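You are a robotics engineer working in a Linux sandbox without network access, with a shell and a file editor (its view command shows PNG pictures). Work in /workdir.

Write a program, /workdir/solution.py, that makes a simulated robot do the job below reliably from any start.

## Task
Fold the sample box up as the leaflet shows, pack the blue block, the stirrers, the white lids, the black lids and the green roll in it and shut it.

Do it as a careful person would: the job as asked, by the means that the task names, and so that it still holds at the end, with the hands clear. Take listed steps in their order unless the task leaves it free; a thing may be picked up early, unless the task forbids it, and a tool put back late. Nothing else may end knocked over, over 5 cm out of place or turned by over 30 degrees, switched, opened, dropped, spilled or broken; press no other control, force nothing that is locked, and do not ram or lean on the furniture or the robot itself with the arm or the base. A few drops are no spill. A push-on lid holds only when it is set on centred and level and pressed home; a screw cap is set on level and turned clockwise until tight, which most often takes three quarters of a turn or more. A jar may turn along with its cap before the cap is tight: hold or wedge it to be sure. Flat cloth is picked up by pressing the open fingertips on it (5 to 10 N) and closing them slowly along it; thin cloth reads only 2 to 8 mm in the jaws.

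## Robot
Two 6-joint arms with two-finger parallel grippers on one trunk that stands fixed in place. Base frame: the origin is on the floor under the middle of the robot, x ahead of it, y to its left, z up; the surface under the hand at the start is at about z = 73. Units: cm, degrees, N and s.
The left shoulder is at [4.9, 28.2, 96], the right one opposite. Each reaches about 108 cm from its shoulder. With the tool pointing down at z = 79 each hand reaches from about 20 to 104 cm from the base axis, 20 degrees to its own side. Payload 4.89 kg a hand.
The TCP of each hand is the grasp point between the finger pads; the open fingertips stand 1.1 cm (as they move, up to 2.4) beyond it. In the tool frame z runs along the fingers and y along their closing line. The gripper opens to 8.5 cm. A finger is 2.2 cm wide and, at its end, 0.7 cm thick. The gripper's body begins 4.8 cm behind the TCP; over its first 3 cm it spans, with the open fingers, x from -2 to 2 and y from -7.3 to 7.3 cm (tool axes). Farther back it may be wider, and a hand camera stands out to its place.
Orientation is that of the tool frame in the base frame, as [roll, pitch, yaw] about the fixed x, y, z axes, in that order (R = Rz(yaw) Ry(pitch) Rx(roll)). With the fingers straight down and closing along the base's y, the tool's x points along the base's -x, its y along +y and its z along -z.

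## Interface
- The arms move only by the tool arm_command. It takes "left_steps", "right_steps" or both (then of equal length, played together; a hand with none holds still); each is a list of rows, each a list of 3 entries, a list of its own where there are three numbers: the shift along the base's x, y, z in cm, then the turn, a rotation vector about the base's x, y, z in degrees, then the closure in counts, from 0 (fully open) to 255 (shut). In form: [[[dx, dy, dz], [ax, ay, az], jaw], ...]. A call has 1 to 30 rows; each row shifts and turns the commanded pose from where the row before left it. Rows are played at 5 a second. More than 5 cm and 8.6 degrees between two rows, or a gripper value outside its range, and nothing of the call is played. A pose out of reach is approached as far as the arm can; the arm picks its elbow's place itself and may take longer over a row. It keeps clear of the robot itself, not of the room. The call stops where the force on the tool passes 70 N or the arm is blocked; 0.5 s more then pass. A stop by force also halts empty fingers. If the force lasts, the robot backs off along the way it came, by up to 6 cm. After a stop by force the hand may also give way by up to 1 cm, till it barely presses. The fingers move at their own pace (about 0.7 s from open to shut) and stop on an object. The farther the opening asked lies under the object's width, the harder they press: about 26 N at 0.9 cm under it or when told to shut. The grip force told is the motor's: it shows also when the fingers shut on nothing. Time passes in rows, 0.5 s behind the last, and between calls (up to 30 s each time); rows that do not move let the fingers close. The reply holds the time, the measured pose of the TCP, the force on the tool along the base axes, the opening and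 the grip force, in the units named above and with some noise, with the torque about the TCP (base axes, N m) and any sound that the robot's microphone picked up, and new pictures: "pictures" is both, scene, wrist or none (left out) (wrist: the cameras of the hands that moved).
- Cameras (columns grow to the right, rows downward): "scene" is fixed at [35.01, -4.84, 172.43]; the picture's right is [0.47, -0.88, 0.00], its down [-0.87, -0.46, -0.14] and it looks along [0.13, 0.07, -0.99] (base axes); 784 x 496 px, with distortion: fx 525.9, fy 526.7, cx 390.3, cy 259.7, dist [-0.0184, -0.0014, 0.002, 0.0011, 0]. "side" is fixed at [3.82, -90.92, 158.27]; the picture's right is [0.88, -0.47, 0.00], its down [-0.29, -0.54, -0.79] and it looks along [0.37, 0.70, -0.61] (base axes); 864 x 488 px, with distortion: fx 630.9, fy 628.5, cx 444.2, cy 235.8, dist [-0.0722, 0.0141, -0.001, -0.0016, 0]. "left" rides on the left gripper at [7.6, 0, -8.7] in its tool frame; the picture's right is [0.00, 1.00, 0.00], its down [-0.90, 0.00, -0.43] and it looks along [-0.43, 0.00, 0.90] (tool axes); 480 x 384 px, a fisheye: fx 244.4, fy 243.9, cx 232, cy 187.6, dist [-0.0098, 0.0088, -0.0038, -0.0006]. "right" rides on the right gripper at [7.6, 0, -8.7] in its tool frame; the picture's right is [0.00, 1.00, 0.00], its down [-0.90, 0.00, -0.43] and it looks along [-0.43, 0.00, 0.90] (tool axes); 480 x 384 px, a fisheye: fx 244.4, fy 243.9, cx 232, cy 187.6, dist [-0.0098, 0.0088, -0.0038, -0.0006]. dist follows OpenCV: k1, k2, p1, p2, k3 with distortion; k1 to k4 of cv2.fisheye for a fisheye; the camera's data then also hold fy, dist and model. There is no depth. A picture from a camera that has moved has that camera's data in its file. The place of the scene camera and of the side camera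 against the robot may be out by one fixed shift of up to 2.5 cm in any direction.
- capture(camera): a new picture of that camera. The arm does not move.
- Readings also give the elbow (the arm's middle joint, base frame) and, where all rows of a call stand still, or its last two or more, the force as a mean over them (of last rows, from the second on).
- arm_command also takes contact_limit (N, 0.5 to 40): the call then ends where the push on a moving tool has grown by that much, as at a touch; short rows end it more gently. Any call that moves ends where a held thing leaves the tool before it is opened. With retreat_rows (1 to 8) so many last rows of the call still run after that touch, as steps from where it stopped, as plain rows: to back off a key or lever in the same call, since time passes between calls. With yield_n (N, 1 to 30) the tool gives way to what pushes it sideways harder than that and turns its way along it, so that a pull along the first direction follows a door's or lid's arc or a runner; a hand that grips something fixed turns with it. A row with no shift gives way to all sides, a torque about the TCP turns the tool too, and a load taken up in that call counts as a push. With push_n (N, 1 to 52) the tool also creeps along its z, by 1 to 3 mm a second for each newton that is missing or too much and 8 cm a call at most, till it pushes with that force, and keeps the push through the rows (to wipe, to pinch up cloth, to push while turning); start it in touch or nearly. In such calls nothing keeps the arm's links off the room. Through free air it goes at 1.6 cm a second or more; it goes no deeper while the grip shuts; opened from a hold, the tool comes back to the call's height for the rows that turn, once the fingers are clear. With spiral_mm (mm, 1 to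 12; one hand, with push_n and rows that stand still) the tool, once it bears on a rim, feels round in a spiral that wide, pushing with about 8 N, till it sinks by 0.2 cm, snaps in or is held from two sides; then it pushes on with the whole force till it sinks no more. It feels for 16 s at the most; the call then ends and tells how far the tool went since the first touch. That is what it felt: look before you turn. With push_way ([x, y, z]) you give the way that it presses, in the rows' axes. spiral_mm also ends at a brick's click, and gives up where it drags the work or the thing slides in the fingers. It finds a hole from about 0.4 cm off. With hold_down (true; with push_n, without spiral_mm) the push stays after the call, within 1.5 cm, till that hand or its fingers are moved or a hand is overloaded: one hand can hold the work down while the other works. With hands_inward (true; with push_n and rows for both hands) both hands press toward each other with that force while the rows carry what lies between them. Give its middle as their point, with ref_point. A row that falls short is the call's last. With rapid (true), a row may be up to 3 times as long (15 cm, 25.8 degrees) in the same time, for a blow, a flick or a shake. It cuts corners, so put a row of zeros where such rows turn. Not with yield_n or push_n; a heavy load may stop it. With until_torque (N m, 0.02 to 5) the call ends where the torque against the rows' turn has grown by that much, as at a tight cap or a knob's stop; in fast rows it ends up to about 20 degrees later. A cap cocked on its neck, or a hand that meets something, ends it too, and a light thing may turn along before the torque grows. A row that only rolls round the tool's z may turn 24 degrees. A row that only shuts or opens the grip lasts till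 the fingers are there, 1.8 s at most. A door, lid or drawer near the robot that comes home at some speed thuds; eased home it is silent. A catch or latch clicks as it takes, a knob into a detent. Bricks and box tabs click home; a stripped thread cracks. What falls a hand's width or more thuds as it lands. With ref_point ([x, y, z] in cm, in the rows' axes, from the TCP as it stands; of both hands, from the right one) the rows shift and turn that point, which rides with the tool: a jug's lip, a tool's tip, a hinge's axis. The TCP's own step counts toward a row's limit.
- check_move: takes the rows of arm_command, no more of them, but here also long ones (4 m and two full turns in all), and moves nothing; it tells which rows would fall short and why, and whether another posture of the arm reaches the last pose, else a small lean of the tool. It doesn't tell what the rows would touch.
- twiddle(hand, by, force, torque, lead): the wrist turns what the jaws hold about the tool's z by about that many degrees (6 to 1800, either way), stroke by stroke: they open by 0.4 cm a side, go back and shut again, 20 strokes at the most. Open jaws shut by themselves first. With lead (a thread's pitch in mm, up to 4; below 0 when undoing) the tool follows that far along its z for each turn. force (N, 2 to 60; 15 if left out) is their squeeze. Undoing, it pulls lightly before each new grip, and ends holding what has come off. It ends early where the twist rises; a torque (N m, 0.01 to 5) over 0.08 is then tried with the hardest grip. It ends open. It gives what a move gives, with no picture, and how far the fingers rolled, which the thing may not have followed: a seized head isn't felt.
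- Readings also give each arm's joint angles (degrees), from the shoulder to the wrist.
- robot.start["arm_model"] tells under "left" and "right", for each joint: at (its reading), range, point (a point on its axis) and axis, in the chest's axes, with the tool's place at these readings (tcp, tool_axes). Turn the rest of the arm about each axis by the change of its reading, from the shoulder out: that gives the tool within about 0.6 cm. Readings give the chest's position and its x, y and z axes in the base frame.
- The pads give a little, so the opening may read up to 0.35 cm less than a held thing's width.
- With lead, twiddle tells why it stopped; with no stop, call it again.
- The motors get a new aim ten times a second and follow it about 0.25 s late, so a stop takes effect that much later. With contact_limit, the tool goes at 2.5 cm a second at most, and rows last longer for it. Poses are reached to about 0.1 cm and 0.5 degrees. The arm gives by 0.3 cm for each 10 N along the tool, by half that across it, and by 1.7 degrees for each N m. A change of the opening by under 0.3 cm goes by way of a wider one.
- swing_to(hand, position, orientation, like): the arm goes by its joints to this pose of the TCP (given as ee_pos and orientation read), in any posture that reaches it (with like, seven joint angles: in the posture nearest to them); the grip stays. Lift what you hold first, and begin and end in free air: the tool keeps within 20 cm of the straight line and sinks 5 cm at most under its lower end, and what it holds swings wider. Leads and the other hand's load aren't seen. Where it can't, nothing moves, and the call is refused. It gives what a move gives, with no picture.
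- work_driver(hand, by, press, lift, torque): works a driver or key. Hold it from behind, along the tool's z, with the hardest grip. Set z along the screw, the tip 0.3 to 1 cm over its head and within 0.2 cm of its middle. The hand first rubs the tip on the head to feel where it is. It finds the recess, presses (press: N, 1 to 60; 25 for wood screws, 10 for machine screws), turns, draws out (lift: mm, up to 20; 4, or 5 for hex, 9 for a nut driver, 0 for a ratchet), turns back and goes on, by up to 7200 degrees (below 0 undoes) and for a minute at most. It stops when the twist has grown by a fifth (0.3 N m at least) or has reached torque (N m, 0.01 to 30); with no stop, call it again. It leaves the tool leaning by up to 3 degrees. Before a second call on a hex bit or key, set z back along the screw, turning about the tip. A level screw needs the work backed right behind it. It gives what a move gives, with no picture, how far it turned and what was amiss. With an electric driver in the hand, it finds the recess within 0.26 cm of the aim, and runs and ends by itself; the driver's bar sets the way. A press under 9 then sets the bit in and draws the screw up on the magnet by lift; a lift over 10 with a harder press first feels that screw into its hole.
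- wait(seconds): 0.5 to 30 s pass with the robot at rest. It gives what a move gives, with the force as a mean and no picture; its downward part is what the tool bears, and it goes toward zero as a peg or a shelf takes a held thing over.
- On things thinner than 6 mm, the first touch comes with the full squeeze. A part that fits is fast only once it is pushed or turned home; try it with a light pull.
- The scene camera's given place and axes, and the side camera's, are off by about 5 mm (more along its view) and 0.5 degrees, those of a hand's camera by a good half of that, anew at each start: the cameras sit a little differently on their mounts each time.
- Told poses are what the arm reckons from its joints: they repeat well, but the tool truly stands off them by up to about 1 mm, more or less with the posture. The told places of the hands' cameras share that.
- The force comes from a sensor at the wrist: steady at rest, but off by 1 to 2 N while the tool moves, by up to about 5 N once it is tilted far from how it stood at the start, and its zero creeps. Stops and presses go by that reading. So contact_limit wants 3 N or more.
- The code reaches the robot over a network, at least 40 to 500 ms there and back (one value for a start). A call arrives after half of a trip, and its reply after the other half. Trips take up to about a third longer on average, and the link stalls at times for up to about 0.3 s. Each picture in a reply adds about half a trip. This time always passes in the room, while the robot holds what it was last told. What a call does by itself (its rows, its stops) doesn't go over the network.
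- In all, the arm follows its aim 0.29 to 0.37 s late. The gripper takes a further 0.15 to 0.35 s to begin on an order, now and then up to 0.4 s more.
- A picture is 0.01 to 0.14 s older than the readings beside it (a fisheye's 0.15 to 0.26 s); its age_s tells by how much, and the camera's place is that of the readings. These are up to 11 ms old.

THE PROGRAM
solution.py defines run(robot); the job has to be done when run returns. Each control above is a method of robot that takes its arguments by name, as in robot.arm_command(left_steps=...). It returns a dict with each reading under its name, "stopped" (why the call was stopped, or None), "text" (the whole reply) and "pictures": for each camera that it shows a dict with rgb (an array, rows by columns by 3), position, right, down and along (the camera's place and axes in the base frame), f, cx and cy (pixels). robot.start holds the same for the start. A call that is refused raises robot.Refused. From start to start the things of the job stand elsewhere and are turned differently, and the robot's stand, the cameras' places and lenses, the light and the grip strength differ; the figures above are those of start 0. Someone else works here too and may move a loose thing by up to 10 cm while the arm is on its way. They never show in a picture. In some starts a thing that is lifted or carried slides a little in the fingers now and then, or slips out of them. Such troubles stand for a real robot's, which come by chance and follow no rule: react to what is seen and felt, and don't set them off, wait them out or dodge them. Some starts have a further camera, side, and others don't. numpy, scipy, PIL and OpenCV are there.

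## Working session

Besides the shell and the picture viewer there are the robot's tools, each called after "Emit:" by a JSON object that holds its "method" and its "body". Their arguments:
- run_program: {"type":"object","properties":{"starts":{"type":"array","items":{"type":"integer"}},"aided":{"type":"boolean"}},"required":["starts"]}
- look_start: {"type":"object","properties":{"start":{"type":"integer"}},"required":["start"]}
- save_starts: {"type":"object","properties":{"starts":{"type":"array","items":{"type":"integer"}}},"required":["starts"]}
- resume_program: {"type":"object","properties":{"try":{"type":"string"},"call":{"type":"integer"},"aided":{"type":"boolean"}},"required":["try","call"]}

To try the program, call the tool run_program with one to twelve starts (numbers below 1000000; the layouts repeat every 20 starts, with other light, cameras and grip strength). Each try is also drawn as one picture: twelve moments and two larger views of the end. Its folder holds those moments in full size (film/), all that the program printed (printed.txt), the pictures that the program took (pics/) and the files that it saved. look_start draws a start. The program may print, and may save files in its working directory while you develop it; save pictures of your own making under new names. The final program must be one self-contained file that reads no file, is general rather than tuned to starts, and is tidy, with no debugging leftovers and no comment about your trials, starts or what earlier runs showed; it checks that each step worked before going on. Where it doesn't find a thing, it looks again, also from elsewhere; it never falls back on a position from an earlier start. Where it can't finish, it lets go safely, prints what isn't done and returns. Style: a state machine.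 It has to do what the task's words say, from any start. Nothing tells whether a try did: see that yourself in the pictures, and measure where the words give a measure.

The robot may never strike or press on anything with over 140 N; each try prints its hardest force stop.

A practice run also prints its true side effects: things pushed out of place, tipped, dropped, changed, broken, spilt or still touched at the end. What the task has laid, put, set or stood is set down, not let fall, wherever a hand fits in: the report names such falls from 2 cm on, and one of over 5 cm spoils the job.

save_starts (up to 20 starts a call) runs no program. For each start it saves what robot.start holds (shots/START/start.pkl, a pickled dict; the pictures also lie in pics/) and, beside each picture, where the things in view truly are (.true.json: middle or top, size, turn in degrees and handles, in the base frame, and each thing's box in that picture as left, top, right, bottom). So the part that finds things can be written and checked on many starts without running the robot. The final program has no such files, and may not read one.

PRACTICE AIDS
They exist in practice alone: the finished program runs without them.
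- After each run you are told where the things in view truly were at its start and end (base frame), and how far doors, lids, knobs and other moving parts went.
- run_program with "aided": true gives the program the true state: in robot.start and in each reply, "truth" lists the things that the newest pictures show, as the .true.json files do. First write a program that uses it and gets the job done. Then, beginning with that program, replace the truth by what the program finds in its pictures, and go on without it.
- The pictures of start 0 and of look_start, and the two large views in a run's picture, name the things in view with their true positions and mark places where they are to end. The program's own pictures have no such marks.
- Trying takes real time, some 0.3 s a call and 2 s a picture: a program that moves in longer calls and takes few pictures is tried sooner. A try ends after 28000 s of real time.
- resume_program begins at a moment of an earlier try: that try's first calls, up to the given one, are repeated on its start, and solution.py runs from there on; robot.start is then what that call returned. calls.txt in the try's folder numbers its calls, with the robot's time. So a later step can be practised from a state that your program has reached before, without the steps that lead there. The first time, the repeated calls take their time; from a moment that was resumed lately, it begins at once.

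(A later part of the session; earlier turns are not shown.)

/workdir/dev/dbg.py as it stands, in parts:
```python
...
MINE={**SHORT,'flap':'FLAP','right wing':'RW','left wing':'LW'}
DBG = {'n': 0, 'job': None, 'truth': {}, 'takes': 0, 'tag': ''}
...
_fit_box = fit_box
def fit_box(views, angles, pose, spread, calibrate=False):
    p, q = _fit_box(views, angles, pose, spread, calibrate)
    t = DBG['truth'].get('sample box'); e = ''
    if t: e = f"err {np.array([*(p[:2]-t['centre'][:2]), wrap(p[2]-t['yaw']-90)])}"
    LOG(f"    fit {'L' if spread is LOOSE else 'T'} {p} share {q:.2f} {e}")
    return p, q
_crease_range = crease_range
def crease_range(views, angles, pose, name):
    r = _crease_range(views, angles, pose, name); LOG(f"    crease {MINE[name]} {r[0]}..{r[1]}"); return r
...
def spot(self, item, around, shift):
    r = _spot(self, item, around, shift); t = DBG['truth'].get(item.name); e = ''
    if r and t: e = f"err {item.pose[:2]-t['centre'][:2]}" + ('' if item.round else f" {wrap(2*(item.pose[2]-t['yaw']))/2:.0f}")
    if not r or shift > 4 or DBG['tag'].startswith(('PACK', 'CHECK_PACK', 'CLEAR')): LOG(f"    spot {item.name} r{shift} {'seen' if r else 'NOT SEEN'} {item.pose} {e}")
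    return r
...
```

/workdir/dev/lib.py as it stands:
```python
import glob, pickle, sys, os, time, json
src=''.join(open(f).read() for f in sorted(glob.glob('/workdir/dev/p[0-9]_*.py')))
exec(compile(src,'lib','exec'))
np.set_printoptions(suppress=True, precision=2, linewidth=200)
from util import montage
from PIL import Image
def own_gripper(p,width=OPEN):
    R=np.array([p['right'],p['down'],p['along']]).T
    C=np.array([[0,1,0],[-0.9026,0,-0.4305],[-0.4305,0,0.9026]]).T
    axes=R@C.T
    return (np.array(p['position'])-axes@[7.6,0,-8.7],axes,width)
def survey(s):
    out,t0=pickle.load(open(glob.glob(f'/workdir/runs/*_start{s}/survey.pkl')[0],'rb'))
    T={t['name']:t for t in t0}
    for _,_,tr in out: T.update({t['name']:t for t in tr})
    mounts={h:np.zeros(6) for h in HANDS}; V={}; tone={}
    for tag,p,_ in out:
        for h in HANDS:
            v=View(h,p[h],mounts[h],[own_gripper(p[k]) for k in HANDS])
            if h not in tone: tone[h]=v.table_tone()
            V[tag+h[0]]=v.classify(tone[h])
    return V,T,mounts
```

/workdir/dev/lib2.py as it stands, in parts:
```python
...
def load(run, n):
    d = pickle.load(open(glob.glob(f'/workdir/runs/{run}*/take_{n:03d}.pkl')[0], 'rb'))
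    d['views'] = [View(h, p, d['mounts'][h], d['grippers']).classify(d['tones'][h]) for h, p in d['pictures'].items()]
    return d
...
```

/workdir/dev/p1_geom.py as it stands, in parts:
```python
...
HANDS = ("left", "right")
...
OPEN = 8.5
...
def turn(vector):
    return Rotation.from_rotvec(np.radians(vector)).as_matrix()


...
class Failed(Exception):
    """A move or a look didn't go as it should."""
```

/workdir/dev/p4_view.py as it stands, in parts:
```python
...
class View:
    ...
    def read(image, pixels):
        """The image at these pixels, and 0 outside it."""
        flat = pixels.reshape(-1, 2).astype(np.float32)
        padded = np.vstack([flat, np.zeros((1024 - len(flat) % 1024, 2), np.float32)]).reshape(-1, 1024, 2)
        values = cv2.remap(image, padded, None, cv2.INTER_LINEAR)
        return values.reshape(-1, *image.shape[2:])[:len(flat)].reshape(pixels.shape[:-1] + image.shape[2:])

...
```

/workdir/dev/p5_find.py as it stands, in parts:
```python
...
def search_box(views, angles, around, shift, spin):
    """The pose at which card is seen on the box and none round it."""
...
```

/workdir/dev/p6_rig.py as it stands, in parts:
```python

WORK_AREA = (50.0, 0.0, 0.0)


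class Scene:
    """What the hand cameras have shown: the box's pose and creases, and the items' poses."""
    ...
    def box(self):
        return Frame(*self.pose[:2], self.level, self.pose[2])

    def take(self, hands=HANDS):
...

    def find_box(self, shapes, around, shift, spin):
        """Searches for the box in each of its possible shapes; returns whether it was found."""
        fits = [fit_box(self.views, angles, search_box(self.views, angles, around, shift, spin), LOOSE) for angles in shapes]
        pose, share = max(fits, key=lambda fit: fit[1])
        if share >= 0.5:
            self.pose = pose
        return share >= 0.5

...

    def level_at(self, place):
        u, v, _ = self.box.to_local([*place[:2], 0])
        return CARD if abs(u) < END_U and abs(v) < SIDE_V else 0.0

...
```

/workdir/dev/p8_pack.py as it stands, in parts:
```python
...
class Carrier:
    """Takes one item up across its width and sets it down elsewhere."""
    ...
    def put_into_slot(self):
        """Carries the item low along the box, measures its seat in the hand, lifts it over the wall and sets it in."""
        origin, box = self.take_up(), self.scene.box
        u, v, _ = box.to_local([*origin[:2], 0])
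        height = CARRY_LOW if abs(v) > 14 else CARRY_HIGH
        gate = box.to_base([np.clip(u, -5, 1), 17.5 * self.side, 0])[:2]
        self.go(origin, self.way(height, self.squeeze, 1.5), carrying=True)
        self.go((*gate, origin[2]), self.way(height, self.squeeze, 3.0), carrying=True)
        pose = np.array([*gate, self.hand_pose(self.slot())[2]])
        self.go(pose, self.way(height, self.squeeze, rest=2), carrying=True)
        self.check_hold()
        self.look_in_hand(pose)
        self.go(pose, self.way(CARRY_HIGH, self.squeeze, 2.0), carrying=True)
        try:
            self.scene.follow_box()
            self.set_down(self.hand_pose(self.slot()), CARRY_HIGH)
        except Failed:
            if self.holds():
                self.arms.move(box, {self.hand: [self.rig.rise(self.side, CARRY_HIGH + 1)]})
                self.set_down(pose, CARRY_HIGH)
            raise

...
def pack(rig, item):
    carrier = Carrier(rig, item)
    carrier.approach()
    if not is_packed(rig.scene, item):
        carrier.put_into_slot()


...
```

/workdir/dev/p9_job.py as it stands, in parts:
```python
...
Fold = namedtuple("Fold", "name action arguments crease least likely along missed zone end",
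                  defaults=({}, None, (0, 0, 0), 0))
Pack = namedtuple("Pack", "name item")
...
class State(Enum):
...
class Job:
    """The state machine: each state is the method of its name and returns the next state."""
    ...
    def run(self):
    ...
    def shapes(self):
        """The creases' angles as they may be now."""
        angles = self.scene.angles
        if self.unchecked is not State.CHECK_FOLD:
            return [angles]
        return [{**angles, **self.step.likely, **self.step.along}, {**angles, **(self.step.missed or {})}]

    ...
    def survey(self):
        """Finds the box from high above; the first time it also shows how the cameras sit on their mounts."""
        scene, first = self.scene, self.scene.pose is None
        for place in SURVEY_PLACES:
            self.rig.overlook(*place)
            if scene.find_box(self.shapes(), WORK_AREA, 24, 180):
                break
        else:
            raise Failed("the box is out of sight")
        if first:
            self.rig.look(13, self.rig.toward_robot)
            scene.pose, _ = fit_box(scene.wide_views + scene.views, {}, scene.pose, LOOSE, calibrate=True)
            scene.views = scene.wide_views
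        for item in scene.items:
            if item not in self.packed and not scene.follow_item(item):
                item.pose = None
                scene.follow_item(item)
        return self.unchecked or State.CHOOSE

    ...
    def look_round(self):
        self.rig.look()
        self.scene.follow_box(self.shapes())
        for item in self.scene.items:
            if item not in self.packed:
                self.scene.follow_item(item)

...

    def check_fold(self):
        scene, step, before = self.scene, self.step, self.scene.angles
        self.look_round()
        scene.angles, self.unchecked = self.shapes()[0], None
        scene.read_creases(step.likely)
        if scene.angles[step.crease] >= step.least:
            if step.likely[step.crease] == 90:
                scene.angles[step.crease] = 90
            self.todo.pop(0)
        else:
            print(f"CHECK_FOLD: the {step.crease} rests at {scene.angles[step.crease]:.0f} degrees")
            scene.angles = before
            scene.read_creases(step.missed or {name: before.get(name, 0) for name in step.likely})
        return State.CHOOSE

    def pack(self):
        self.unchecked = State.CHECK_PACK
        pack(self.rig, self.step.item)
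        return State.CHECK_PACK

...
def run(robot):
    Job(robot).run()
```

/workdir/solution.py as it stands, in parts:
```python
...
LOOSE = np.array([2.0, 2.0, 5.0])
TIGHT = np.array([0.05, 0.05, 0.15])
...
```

```bash
cd /workdir/dev && python3 - <<'EOF'
s=open('p6_rig.py').read()
a=s.index('    def find_box'); b=s.index('    def level_at')
s=s[:a]+'''    def find_box(self, shapes):
        """Searches for the box in each of its possible shapes; returns whether it was found."""
        where = (WORK_AREA, 24, 180) if self.pose is None else (self.pose, 12, 40)
        fits = [fit_box(self.views, angles, search_box(self.views, angles, *where), LOOSE) for angles in shapes]
        fit = max(fits, key=lambda one: one.share)
        if fit.share >= SURE_SHARE:
            self.pose = fit.pose
        return fit.share >= SURE_SHARE

    def best_fit(self, shapes):
        return max((fit_box(self.views, angles, self.pose, TIGHT) for angles in shapes), key=lambda fit: fit.share)

    def follow_box(self, shapes):
        """Updates the box's pose from the newest views; returns how far it has moved."""
        before, fit = self.pose, self.best_fit(shapes)
        if fit.share >= SURE_SHARE:
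            self.pose = fit.pose
        elif not self.find_box(shapes):
            raise Failed("the box is out of sight")
        return np.linalg.norm((self.pose - before) * [1, 1, 0.2])

    def read_creases(self, angles, names):
        """Takes over the angles, with the named creases as near to them as the views allow."""
        for name in names:
            angles = {**angles, name: np.clip(angles.get(name, 0), *crease_range(self.views, angles, self.pose, name))}
        fitted = self.best_fit([angles]).angles
        self.angles = {**angles, **{name: fitted[name] for name in names}}

'''+s[b:]
s=s.replace('WORK_AREA = (50.0, 0.0, 0.0)\n','WORK_AREA = (50.0, 0.0, 0.0)\nSURE_SHARE = 0.5  # so much of the box\'s outline has to be seen\n')
open('p6_rig.py','w').write(s)
s=open('p8_pack.py').read()
s=s.replace("self.scene.follow_box()","self.scene.follow_box([self.scene.angles])")
open('p8_pack.py','w').write(s)
s=open('p9_job.py').read()
s=s.replace('''        return [{**angles, **self.step.likely, **self.step.along}, {**angles, **(self.step.missed or {})}]''',
'''        shapes = [{**angles, **self.step.likely, **self.step.along}, angles]
        return shapes + [{**angles, **self.step.missed}] if self.step.missed else shapes''')
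s=s.replace('defaults=({}, None, (0, 0, 0), 0))','defaults=({}, {}, (0, 0, 0), 0))')
s=s.replace("scene.find_box(self.shapes(), WORK_AREA, 24, 180)","scene.find_box(self.shapes())")
s=s.replace("scene.pose, _ = fit_box(scene.wide_views + scene.views, {}, scene.pose, LOOSE, calibrate=True)","scene.pose = fit_box(scene.wide_views + scene.views, {}, scene.pose, LOOSE, calibrate=True).pose")
a=s.index('    def check_fold'); b=s.index('    def pack(self)')
s=s[:a]+'''    def check_fold(self):
        scene, step = self.scene, self.step
        self.look_round()
        done, *others = self.shapes()
        self.unchecked = None
        scene.read_creases(done, step.likely)
        if scene.angles[step.crease] >= step.least:
            self.todo.pop(0)
        else:
            scene.read_creases(scene.best_fit(others).angles, step.missed or step.likely)
            print(f"CHECK_FOLD: the {step.crease} rests at {scene.angles[step.crease]:.0f} degrees")
        return State.CHOOSE

'''+s[b:]
open('p9_job.py','w').write(s)
s=open('dbg.py').read()
s=s.replace("    p, q = _fit_box(views, angles, pose, spread, calibrate)\n","    F = _fit_box(views, angles, pose, spread, calibrate); p, q = F.pose, F.share\n").replace("    return p, q\n","    return F\n")
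s=s.replace("share {q:.2f} {e}\")","share {q:.2f} {e} \" + ' '.join(f'{MINE[k]}={v:.0f}' for k, v in F.angles.items() if v not in (0, 90) and 'ear' not in k))")
s=s.replace("if not r or shift > 4 or DBG['tag'].startswith(('PACK', 'CHECK_PACK', 'CLEAR')):","if (r and shift > 4) or (DBG['tag'].startswith(('PACK', 'CHECK_PACK')) and item.name in DBG['tag']) or DBG['tag'].startswith('CLEAR') and len(self.views) == 1:")
open('dbg.py','w').write(s)
EOF
cat > smoke.py <<'EOF'
"""kinematic dry run: catches python errors"""
from lib2 import *
d=load('026_start4',21); st=pickle.load(open('/workdir/runs/026_start4/state_021.pkl','rb'))
class Fake:
    class Refused(Exception): pass
    def __init__(s):
        s.start=st['start']; s.r=dict(st['start']); s.r.update(stopped=None,text=''); s.t=0; s.n=0
    def arm_command(s,**kw):
        s.r=dict(s.r); s.n+=1
        for h in HANDS:
            if h+'_steps' not in kw: continue
            rows=kw[h+'_steps']; assert 0<len(rows)<=30
            p=np.array(s.r[h+'_ee_pos']); R=Rotation.from_euler('xyz',s.r[h+'_orientation'],degrees=True).as_matrix()
            for sh,w,j in rows:
                assert np.linalg.norm(sh)<=5 and np.linalg.norm(w)<=8.6; p=p+sh; R=turn(w)@R
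            if 'push_n' in kw: p[2]-=0.3
            s.r[h+'_ee_pos']=p.tolist(); s.r[h+'_orientation']=Rotation.from_matrix(R).as_euler('xyz',degrees=True).tolist()
            s.r[h+'_grip_width']=OPEN*(1-j/255)
        s.t+=len(rows)*0.2+0.7
        return s.r
    def check_move(s,**kw): return {'text':'ok'}
def take(self,hands=HANDS): self.views=[v for v in d['views'] if v.name in hands]
Scene.take=take
Scene.follow_box=lambda s,sh:0.0
Scene.spot=lambda s,i,a,sh:True
def rc(s,angles,names): s.angles=dict(angles)
Scene.read_creases=rc
Carrier.holds=lambda s:True
_bite=bite
def bite(rig,side,corner,out,length,newtons):
    rig.felt=lambda side: out*newtons
    return _bite(rig,side,corner,out,length,newtons)
F=Fake(); job=Job(F); sc=job.scene; sc.pose=st['pose']; sc.wide_views=d['views']; sc.take()
for i,p in zip(sc.items,st['items']): i.pose=p
job.survey=lambda: job.unchecked or State.CHOOSE
job.run(); print(F.t,F.n,sc.pose)
EOF
python3 smoke.py
```

```text
FOLD: the fingers found no edge to lift
FOLD: the fingers found no edge to lift
FOLD: the fingers found no edge to lift
FOLD: the fingers found no edge to lift
FOLD: the fingers found no edge to lift
FOLD: the fingers found no edge to lift
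FOLD: the fingers found no edge to lift
The box is folded, packed and shut.
454.9000000000004 205 [39.43  1.13  0.72]
```

```bash
cd /workdir/dev && sed -i 's/^F=Fake()/import lib; lib.bite=bite\nF=Fake()/' smoke.py && python3 smoke.py && cd .. && ./B
```

```text
The box is folded, packed and shut.
436.7000000000002 175 [39.43  1.13  0.72]
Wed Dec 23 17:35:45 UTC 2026
```

Emit:
{"method": "run_program", "body": {"starts": [4,13,7,10], "aided": true}}

```text
start 4: the program ran to its end; ended at 816 s after 455 calls; force stops 2, the hardest at 70 N; side effects: none; picture: runs/027_start4/film.png
truly, at the start (base frame, cm): sample box middle [42.5, 1.1, 73.1], turned -89.0 degrees; blue block middle [62.1, 22.0, 73.8], turned 149.0 degrees; sample box inside top [42.7, 1.1, 73.3], turned -89.0 degrees; stirrers middle [27.8, -20.6, 73.8], turned 146.0 degrees; white lids middle [26.8, 22.0, 73.8], turned -41.0 degrees; black lids middle [47.7, -26.2, 73.8], turned 142.0 degrees; green roll middle [42.0, 21.1, 73.8], turned -106.0 degrees; sample box right lid wing middle [62.5, -9.6, 73.1], turned to 0.0 degrees (shut 90.0, open 0.0); sample box right back ear middle [52.6, -10.7, 73.1], turned to 0.0 degrees (shut 90.0, open 0.0); leaflet middle [68.6, -51.5, 86.3], turned -90.0 degrees; folded blue t-shirt middle [43.1, 45.8, 75.9], turned -89.0 degrees; leaflet middle [83.7, -2.2, 86.3], turned -90.0 degrees; folded red t-shirt middle [43.8, 46.1, 73.9], turned -91.0 degrees; sample box right side middle [42.7, -10.9, 73.1], turned to 0.0 degrees (shut 90.0, open 0.0); brass thumb nut middle [42.7, -45.7, 79.9], turned -90.0 degrees; sample box lid middle [62.0, 1.4, 73.1], turned to 0.0 degrees (shut 90.0, open 0.0)
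truly, at the end (base frame, cm): sample box middle [41.7, 1.2, 73.1], turned -90.0 degrees; blue block middle [44.9, -3.0, 74.1], turned 178.0 degrees; sample box inside top [41.9, 1.2, 73.3], turned -90.0 degrees; stirrers middle [39.5, 4.1, 74.1], turned 119.0 degrees; white lids middle [38.4, -2.1, 74.1], turned 12.0 degrees; black lids middle [42.5, -16.1, 73.8], turned -97.0 degrees; green roll middle [42.0, 24.8, 73.8], turned -106.0 degrees; sample box left back ear middle [49.4, 8.2, 75.5], turned to 84.3 degrees (shut 90.0, open 0.0); sample box left side middle [41.8, 10.9, 75.5], turned to 89.6 degrees (shut 90.0, open 0.0); sample box right back ear middle [49.3, -5.9, 75.5], turned to 84.1 degrees (shut 90.0, open 0.0); sample box right side middle [41.7, -8.5, 75.5], turned to 89.6 degrees (shut 90.0, open 0.0); sample box left lid wing middle [61.5, 10.2, 75.6], turned to 93.4 degrees (shut 90.0, open 0.0); sample box right lid wing middle [61.4, -8.1, 75.6], turned to 92.0 degrees (shut 90.0, open 0.0); sample box left front ear middle [34.4, 8.0, 75.5], turned to 89.6 degrees (shut 90.0, open 0.0); sample box wall top middle [34.4, 1.2, 77.8], turned to 92.7 degrees (shut 90.0, open 0.0); sample box right front ear middle [34.3, -5.5, 75.5], turned to 89.6 degrees (shut 90.0, open 0.0)
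truly, parts that move: sample box right lid wing turns from 90 (shut) to 0 (open) degrees: 0 at the start, 0 to 171.9 on the way, 92 at the end; sample box right back ear turns from 90 (shut) to 0 (open) degrees: 0 at the start, -59.4 to 158.3 on the way, 84.1 at the end; sample box right side turns from 90 (shut) to 0 (open) degrees: 0 at the start, 0 to 156.1 on the way, 89.6 at the end; sample box lid turns from 90 (shut) to 0 (open) degrees: 0 at the start, -1.4 to 0.2 on the way, -0.2 at the end; sample box left back ear turns from 90 (shut) to 0 (open) degrees: 0 at the start, -67.4 to 158.3 on the way, 84.3 at the end; sample box left side turns from 90 (shut) to 0 (open) degrees: 0 at the start, 0 to 158.5 on the way, 89.6 at the end; sample box left lid wing turns from 90 (shut) to 0 (open) degrees: 0 at the start, 0 to 172 on the way, 93.4 at the end; sample box back wall turns from 90 (shut) to 0 (open) degrees: -0 at the start, -0 to 81.6 on the way, 3.3 at the end
MAKE_ROOM: stopped in row 5 (left hand): the force on the tool passed its limit at 70 N (the readings are from after the stop); the commanded pose is now the measured one
MAKE_ROOM: stopped in row 5 (left hand): the force on the tool passed its limit at 70 N (the readings are from after the stop); the commanded pose is now the measured one
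PACK: the blue block met something on its way down
CHECK_PACK: the blue block is not at its place in the box
PACK: the fingers met something beside the blue block
CHECK_PACK: the blue block is not at its place in the box
PACK: the fingers met something beside the blue block
CHECK_PACK: the blue block is not at its place in the box
PACK: stopped in row 3 (right hand): the held thing left the tool; the commanded pose is now the measured one
CHECK_PACK: the stirrers is not at its place in the box
PACK: stopped in row 25 (right hand): the held thing left the tool; the commanded pose is now the measured one
CHECK_PACK: the stirrers is not at its place in the box
PACK: the white lids met something on its way down
CHECK_PACK: the white lids is not at its place in the box
PACK: the box is out of sight
CHECK_PACK: the black lids is not at its place in the box
PACK: the box is out of sight
CHECK_PACK: the black lids is not at its place in the box
PACK: the box is out of sight
CHECK_PACK: the black lids is not at its place in the box
PACK: the box is out of sight
CHECK_PACK: the black lids is not at its place in the box
Not done: pack the black lids
Not done: pack the green roll
Not done: shut the lid

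start 13: the program ran to its end; ended at 625 s after 286 calls; force stops 0; side effects: none; picture: runs/027_start13/film.png
truly, at the start (base frame, cm): sample box middle [54.0, 5.8, 73.1], turned -124.0 degrees; blue block middle [76.3, 25.9, 73.8], turned -97.0 degrees; sample box inside top [54.1, 5.7, 73.3], turned -124.0 degrees; stirrers middle [47.1, -12.8, 73.8], turned -175.0 degrees; white lids middle [45.7, 25.8, 73.8], turned -112.0 degrees; black lids middle [45.0, -28.0, 73.8], turned 34.0 degrees; green roll middle [66.6, 24.4, 73.8], turned 65.0 degrees; folded blue t-shirt middle [63.1, 50.8, 75.9], turned -89.0 degrees; sample box right back ear middle [55.5, -9.8, 73.1], turned to 0.0 degrees (shut 90.0, open 0.0); folded red t-shirt middle [63.8, 51.1, 73.9], turned -91.0 degrees; sample box right side middle [47.2, -4.2, 73.1], turned to 0.0 degrees (shut 90.0, open 0.0); sample box right lid wing middle [64.2, -14.5, 73.1], turned to 0.0 degrees (shut 90.0, open 0.0); sample box back wall middle [62.3, 0.1, 73.1], turned to -0.0 degrees (shut 90.0, open 0.0); sample box lid middle [70.1, -5.2, 73.1], turned to 0.0 degrees (shut 90.0, open 0.0); rusty wheel middle [54.7, -29.5, 74.1], turned -90.0 degrees; sample box right front ear middle [38.8, 1.6, 73.1], turned to -0.0 degrees (shut 90.0, open 0.0)
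truly, at the end (base frame, cm): sample box middle [54.5, 6.1, 73.1], turned -122.0 degrees; blue block middle [55.0, 1.1, 74.1], turned 148.0 degrees; sample box inside top [54.7, 6.0, 73.3], turned -122.0 degrees; stirrers middle [62.4, 22.1, 73.8], turned -88.0 degrees; white lids middle [46.7, 27.9, 73.8], turned -112.0 degrees; black lids middle [45.0, -28.0, 73.8], turned 34.0 degrees; green roll middle [68.1, 24.5, 73.8], turned 65.0 degrees; sample box wall top middle [48.3, 10.0, 77.9], turned to 83.3 degrees (shut 90.0, open 0.0); sample box left front ear middle [51.9, 15.8, 75.6], turned to 89.6 degrees (shut 90.0, open 0.0); sample box inner wall middle [48.6, 9.8, 75.6], turned to 95.8 degrees (shut 90.0, open 0.0); sample box front wall middle [48.0, 10.2, 75.5], turned to 89.4 degrees (shut 90.0, open 0.0); sample box left side middle [59.7, 14.3, 75.5], turned to 88.8 degrees (shut 90.0, open 0.0); rusty wheel middle [54.7, -29.5, 74.1], turned -90.0 degrees; sample box right front ear middle [44.7, 4.4, 75.5], turned to 89.6 degrees (shut 90.0, open 0.0); sample box right lid wing middle [66.0, -11.9, 76.6], turned to 92.1 degrees (shut 90.0, open 0.0); sample box right back ear middle [57.2, -3.8, 75.5], turned to 84.1 degrees (shut 90.0, open 0.0)
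truly, parts that move: sample box right back ear turns from 90 (shut) to 0 (open) degrees: 0 at the start, -58.2 to 155.7 on the way, 84.1 at the end; sample box right side turns from 90 (shut) to 0 (open) degrees: 0 at the start, 0 to 155.7 on the way, 90.5 at the end; sample box right lid wing turns from 90 (shut) to 0 (open) degrees: 0 at the start, 0 to 170.9 on the way, 92.1 at the end; sample box back wall turns from 90 (shut) to 0 (open) degrees: -0 at the start, -0.3 to 9.7 on the way, 4 at the end; sample box lid turns from 90 (shut) to 0 (open) degrees: 0 at the start, -0.1 to 20.4 on the way, -0.1 at the end; sample box right front ear turns from 90 (shut) to 0 (open) degrees: -0 at the start, -58.2 to 155.1 on the way, 89.6 at the end; sample box left front ear turns from 90 (shut) to 0 (open) degrees: -0 at the start, -57.3 to 157.1 on the way, 89.6 at the end; sample box front wall turns from 90 (shut) to 0 (open) degrees: -0 at the start, -0 to 92.8 on the way, 89.4 at the end
CHECK_FOLD: the back wall rests at 0 degrees
CHECK_PACK: the stirrers is not at its place in the box
PACK: the box is out of sight
CHECK_PACK: the stirrers is not at its place in the box
PACK: the fingers met something beside the stirrers
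CHECK_PACK: the stirrers is not at its place in the box
PACK: the box is out of sight
CHECK_PACK: the stirrers is not at its place in the box
Not done: pack the stirrers
Not done: pack the white lids
Not done: pack the black lids
Not done: pack the green roll
Not done: shut the lid

start 7: the program ran to its end; ended at 535 s after 271 calls; force stops 1, the hardest at 70 N; side effects: none; picture: runs/027_start7/film.png
truly, at the start (base frame, cm): sample box middle [66.3, -0.8, 73.1], turned 89.0 degrees; blue block middle [68.5, 20.9, 73.8], turned -132.0 degrees; sample box inside top [66.1, -0.8, 73.3], turned 89.0 degrees; stirrers middle [51.4, -21.8, 73.8], turned -169.0 degrees; white lids middle [43.9, 20.6, 73.8], turned 157.0 degrees; black lids middle [63.4, -23.8, 73.8], turned 20.0 degrees; green roll middle [52.2, 19.7, 73.8], turned 37.0 degrees; brass thumb nut middle [57.7, -45.7, 79.9], turned -90.0 degrees; folded blue t-shirt middle [58.1, 45.8, 75.9], turned -89.0 degrees; folded red t-shirt middle [58.8, 46.1, 73.9], turned -91.0 degrees; rusty wheel middle [49.7, -34.5, 74.1], turned -90.0 degrees; sample box left side middle [66.1, -12.8, 73.1], turned to 0.0 degrees (shut 90.0, open 0.0); yellow bridge middle [57.7, -51.5, 78.6], turned -90.0 degrees; sample box left back ear middle [56.2, -12.6, 73.1], turned to 0.0 degrees (shut 90.0, open 0.0); sample box left front ear middle [76.4, -12.9, 73.1], turned to -0.0 degrees (shut 90.0, open 0.0); new wheel middle [57.7, -51.5, 76.9], turned -90.0 degrees
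truly, at the end (base frame, cm): sample box middle [67.4, -0.3, 73.1], turned 89.0 degrees; blue block middle [68.4, 17.1, 73.8], turned 178.0 degrees; sample box inside top [67.2, -0.3, 73.3], turned 89.0 degrees; stirrers middle [51.4, -21.8, 73.8], turned -169.0 degrees; white lids middle [43.9, 20.6, 73.8], turned 157.0 degrees; black lids middle [63.4, -23.8, 73.8], turned 20.0 degrees; green roll middle [52.2, 19.7, 73.8], turned 37.0 degrees; sample box left lid wing middle [47.8, -9.2, 76.5], turned to 93.3 degrees (shut 90.0, open 0.0); sample box right lid wing middle [48.1, 9.2, 76.5], turned to 89.1 degrees (shut 90.0, open 0.0); sample box left back ear middle [59.5, -7.3, 75.6], turned to 81.2 degrees (shut 90.0, open 0.0); sample box right back ear middle [59.8, 6.8, 75.6], turned to 82.7 degrees (shut 90.0, open 0.0); rusty wheel middle [49.7, -34.5, 74.1], turned -90.0 degrees; sample box left side middle [67.2, -10.0, 75.5], turned to 88.7 degrees (shut 90.0, open 0.0); sample box right side middle [67.5, 9.4, 75.5], turned to 88.7 degrees (shut 90.0, open 0.0); sample box lid middle [48.0, -0.1, 74.7], turned to 6.1 degrees (shut 90.0, open 0.0); sample box lid flap middle [39.0, 0.1, 76.3], turned to 1.2 degrees (shut 90.0, open 0.0)
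truly, parts that move: sample box left side turns from 90 (shut) to 0 (open) degrees: 0 at the start, 0 to 156.7 on the way, 88.7 at the end; sample box left back ear turns from 90 (shut) to 0 (open) degrees: 0 at the start, -60.7 to 154.3 on the way, 81.2 at the end; sample box left front ear turns from 90 (shut) to 0 (open) degrees: -0 at the start, -60.8 to 155.9 on the way, 89.6 at the end; sample box left lid wing turns from 90 (shut) to 0 (open) degrees: 0 at the start, -1.4 to 172 on the way, 93.3 at the end; sample box right lid wing turns from 90 (shut) to 0 (open) degrees: 0 at the start, 0 to 166.7 on the way, 89.1 at the end; sample box right back ear turns from 90 (shut) to 0 (open) degrees: 0 at the start, -44.5 to 153.2 on the way, 82.7 at the end; sample box right side turns from 90 (shut) to 0 (open) degrees: 0 at the start, 0 to 151.9 on the way, 88.7 at the end; sample box lid turns from 90 (shut) to 0 (open) degrees: 0 at the start, 0 to 18.4 on the way, 6.1 at the end
CHECK_FOLD: the back wall rests at 8 degrees
FOLD: stopped in row 9 (left hand): the force on the tool passed its limit at 70 N (the readings are from after the stop); the commanded pose is now the measured one
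PACK: the box is out of sight
CHECK_PACK: the blue block is not at its place in the box
PACK: the box is out of sight
CHECK_PACK: the blue block is not at its place in the box
PACK: the box is out of sight
CHECK_PACK: the blue block is not at its place in the box
PACK: the box is out of sight
CHECK_PACK: the blue block is not at its place in the box
Not done: pack the blue block
Not done: pack the stirrers
Not done: pack the white lids
Not done: pack the black lids
Not done: pack the green roll
Not done: shut the lid

start 10: the program ran to its end; ended at 558 s after 293 calls; force stops 2, the hardest at 70 N; side effects: none; picture: runs/027_start10/film.png
truly, at the start (base frame, cm): sample box middle [39.3, 6.0, 73.1], turned -89.0 degrees; blue block middle [64.2, 25.5, 73.8], turned -12.0 degrees; sample box inside top [39.4, 6.0, 73.3], turned -89.0 degrees; stirrers middle [30.4, -18.4, 73.8], turned 114.0 degrees; white lids middle [27.5, 26.4, 73.8], turned -149.0 degrees; black lids middle [43.6, -17.6, 73.8], turned 4.0 degrees; green roll middle [37.5, 26.8, 73.8], turned -75.0 degrees; sample box right back ear middle [49.4, -5.8, 73.1], turned to 0.0 degrees (shut 90.0, open 0.0); sample box right lid wing middle [59.2, -4.7, 73.1], turned to 0.0 degrees (shut 90.0, open 0.0); sample box right side middle [39.4, -6.0, 73.1], turned to 0.0 degrees (shut 90.0, open 0.0); sample box left lid wing middle [58.9, 17.3, 73.1], turned to 0.0 degrees (shut 90.0, open 0.0); sample box left back ear middle [49.0, 18.2, 73.1], turned to 0.0 degrees (shut 90.0, open 0.0); folded blue t-shirt middle [43.1, 50.8, 75.9], turned -89.0 degrees; sample box back wall middle [49.3, 6.2, 73.1], turned to -0.0 degrees (shut 90.0, open 0.0); sample box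 lid middle [58.8, 6.3, 73.1], turned to 0.0 degrees (shut 90.0, open 0.0); folded red t-shirt middle [43.8, 51.1, 73.9], turned -91.0 degrees
truly, at the end (base frame, cm): sample box middle [39.1, 6.2, 73.1], turned -91.0 degrees; blue block middle [43.0, 2.0, 74.1], turned 1.0 degrees; sample box inside top [39.3, 6.2, 73.3], turned -91.0 degrees; stirrers middle [36.8, 9.1, 74.1], turned -48.0 degrees; white lids middle [35.7, 2.7, 74.1], turned -129.0 degrees; black lids middle [40.1, -10.7, 73.8], turned 41.0 degrees; green roll middle [37.5, 26.8, 73.8], turned -75.0 degrees; sample box left back ear middle [46.8, 13.1, 75.5], turned to 84.0 degrees (shut 90.0, open 0.0); sample box left lid wing middle [58.9, 15.1, 75.6], turned to 93.1 degrees (shut 90.0, open 0.0); sample box left side middle [39.2, 15.8, 75.5], turned to 89.6 degrees (shut 90.0, open 0.0); brass thumb nut middle [42.7, -40.7, 79.9], turned -90.0 degrees; sample box back wall middle [49.1, 6.1, 73.3], turned to 3.3 degrees (shut 90.0, open 0.0); sample box right lid wing middle [58.7, -3.2, 75.6], turned to 91.0 degrees (shut 90.0, open 0.0); sample box right back ear middle [46.7, -0.9, 75.5], turned to 83.1 degrees (shut 90.0, open 0.0); sample box wall top middle [31.7, 6.3, 77.8], turned to 92.8 degrees (shut 90.0, open 0.0); sample box lid middle [58.6, 6.0, 73.8], turned to -0.2 degrees (shut 90.0, open 0.0)
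truly, parts that move: sample box right back ear turns from 90 (shut) to 0 (open) degrees: 0 at the start, -55.7 to 155.3 on the way, 83.1 at the end; sample box right lid wing turns from 90 (shut) to 0 (open) degrees: 0 at the start, 0 to 170.5 on the way, 91 at the end; sample box right side turns from 90 (shut) to 0 (open) degrees: 0 at the start, 0 to 155 on the way, 89.6 at the end; sample box left lid wing turns from 90 (shut) to 0 (open) degrees: 0 at the start, 0 to 172 on the way, 93.1 at the end; sample box left back ear turns from 90 (shut) to 0 (open) degrees: 0 at the start, -60.1 to 157.7 on the way, 84 at the end; sample box back wall turns from 90 (shut) to 0 (open) degrees: -0 at the start, -0 to 81.5 on the way, 3.3 at the end; sample box lid turns from 90 (shut) to 0 (open) degrees: 0 at the start, -1.4 to 0.1 on the way, -0.2 at the end; sample box left side turns from 90 (shut) to 0 (open) degrees: 0 at the start, 0 to 156.4 on the way, 89.6 at the end
FOLD: stopped in row 8 (right hand): the force on the tool passed its limit at 70 N (the readings are from after the stop); the commanded pose is now the measured one
CHECK_FOLD: the front wall rests at 0 degrees
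MAKE_ROOM: stopped in row 4 (left hand): the force on the tool passed its limit at 70 N (the readings are from after the stop); the commanded pose is now the measured one
PACK: the box is out of sight
CHECK_PACK: the black lids is not at its place in the box
PACK: the black lids is out of sight
CHECK_PACK: the black lids is not at its place in the box
PACK: the black lids is out of sight
CHECK_PACK: the black lids is not at its place in the box
PACK: the black lids is out of sight
CHECK_PACK: the black lids is not at its place in the box
Not done: pack the black lids
Not done: pack the green roll
Not done: shut the lid
```

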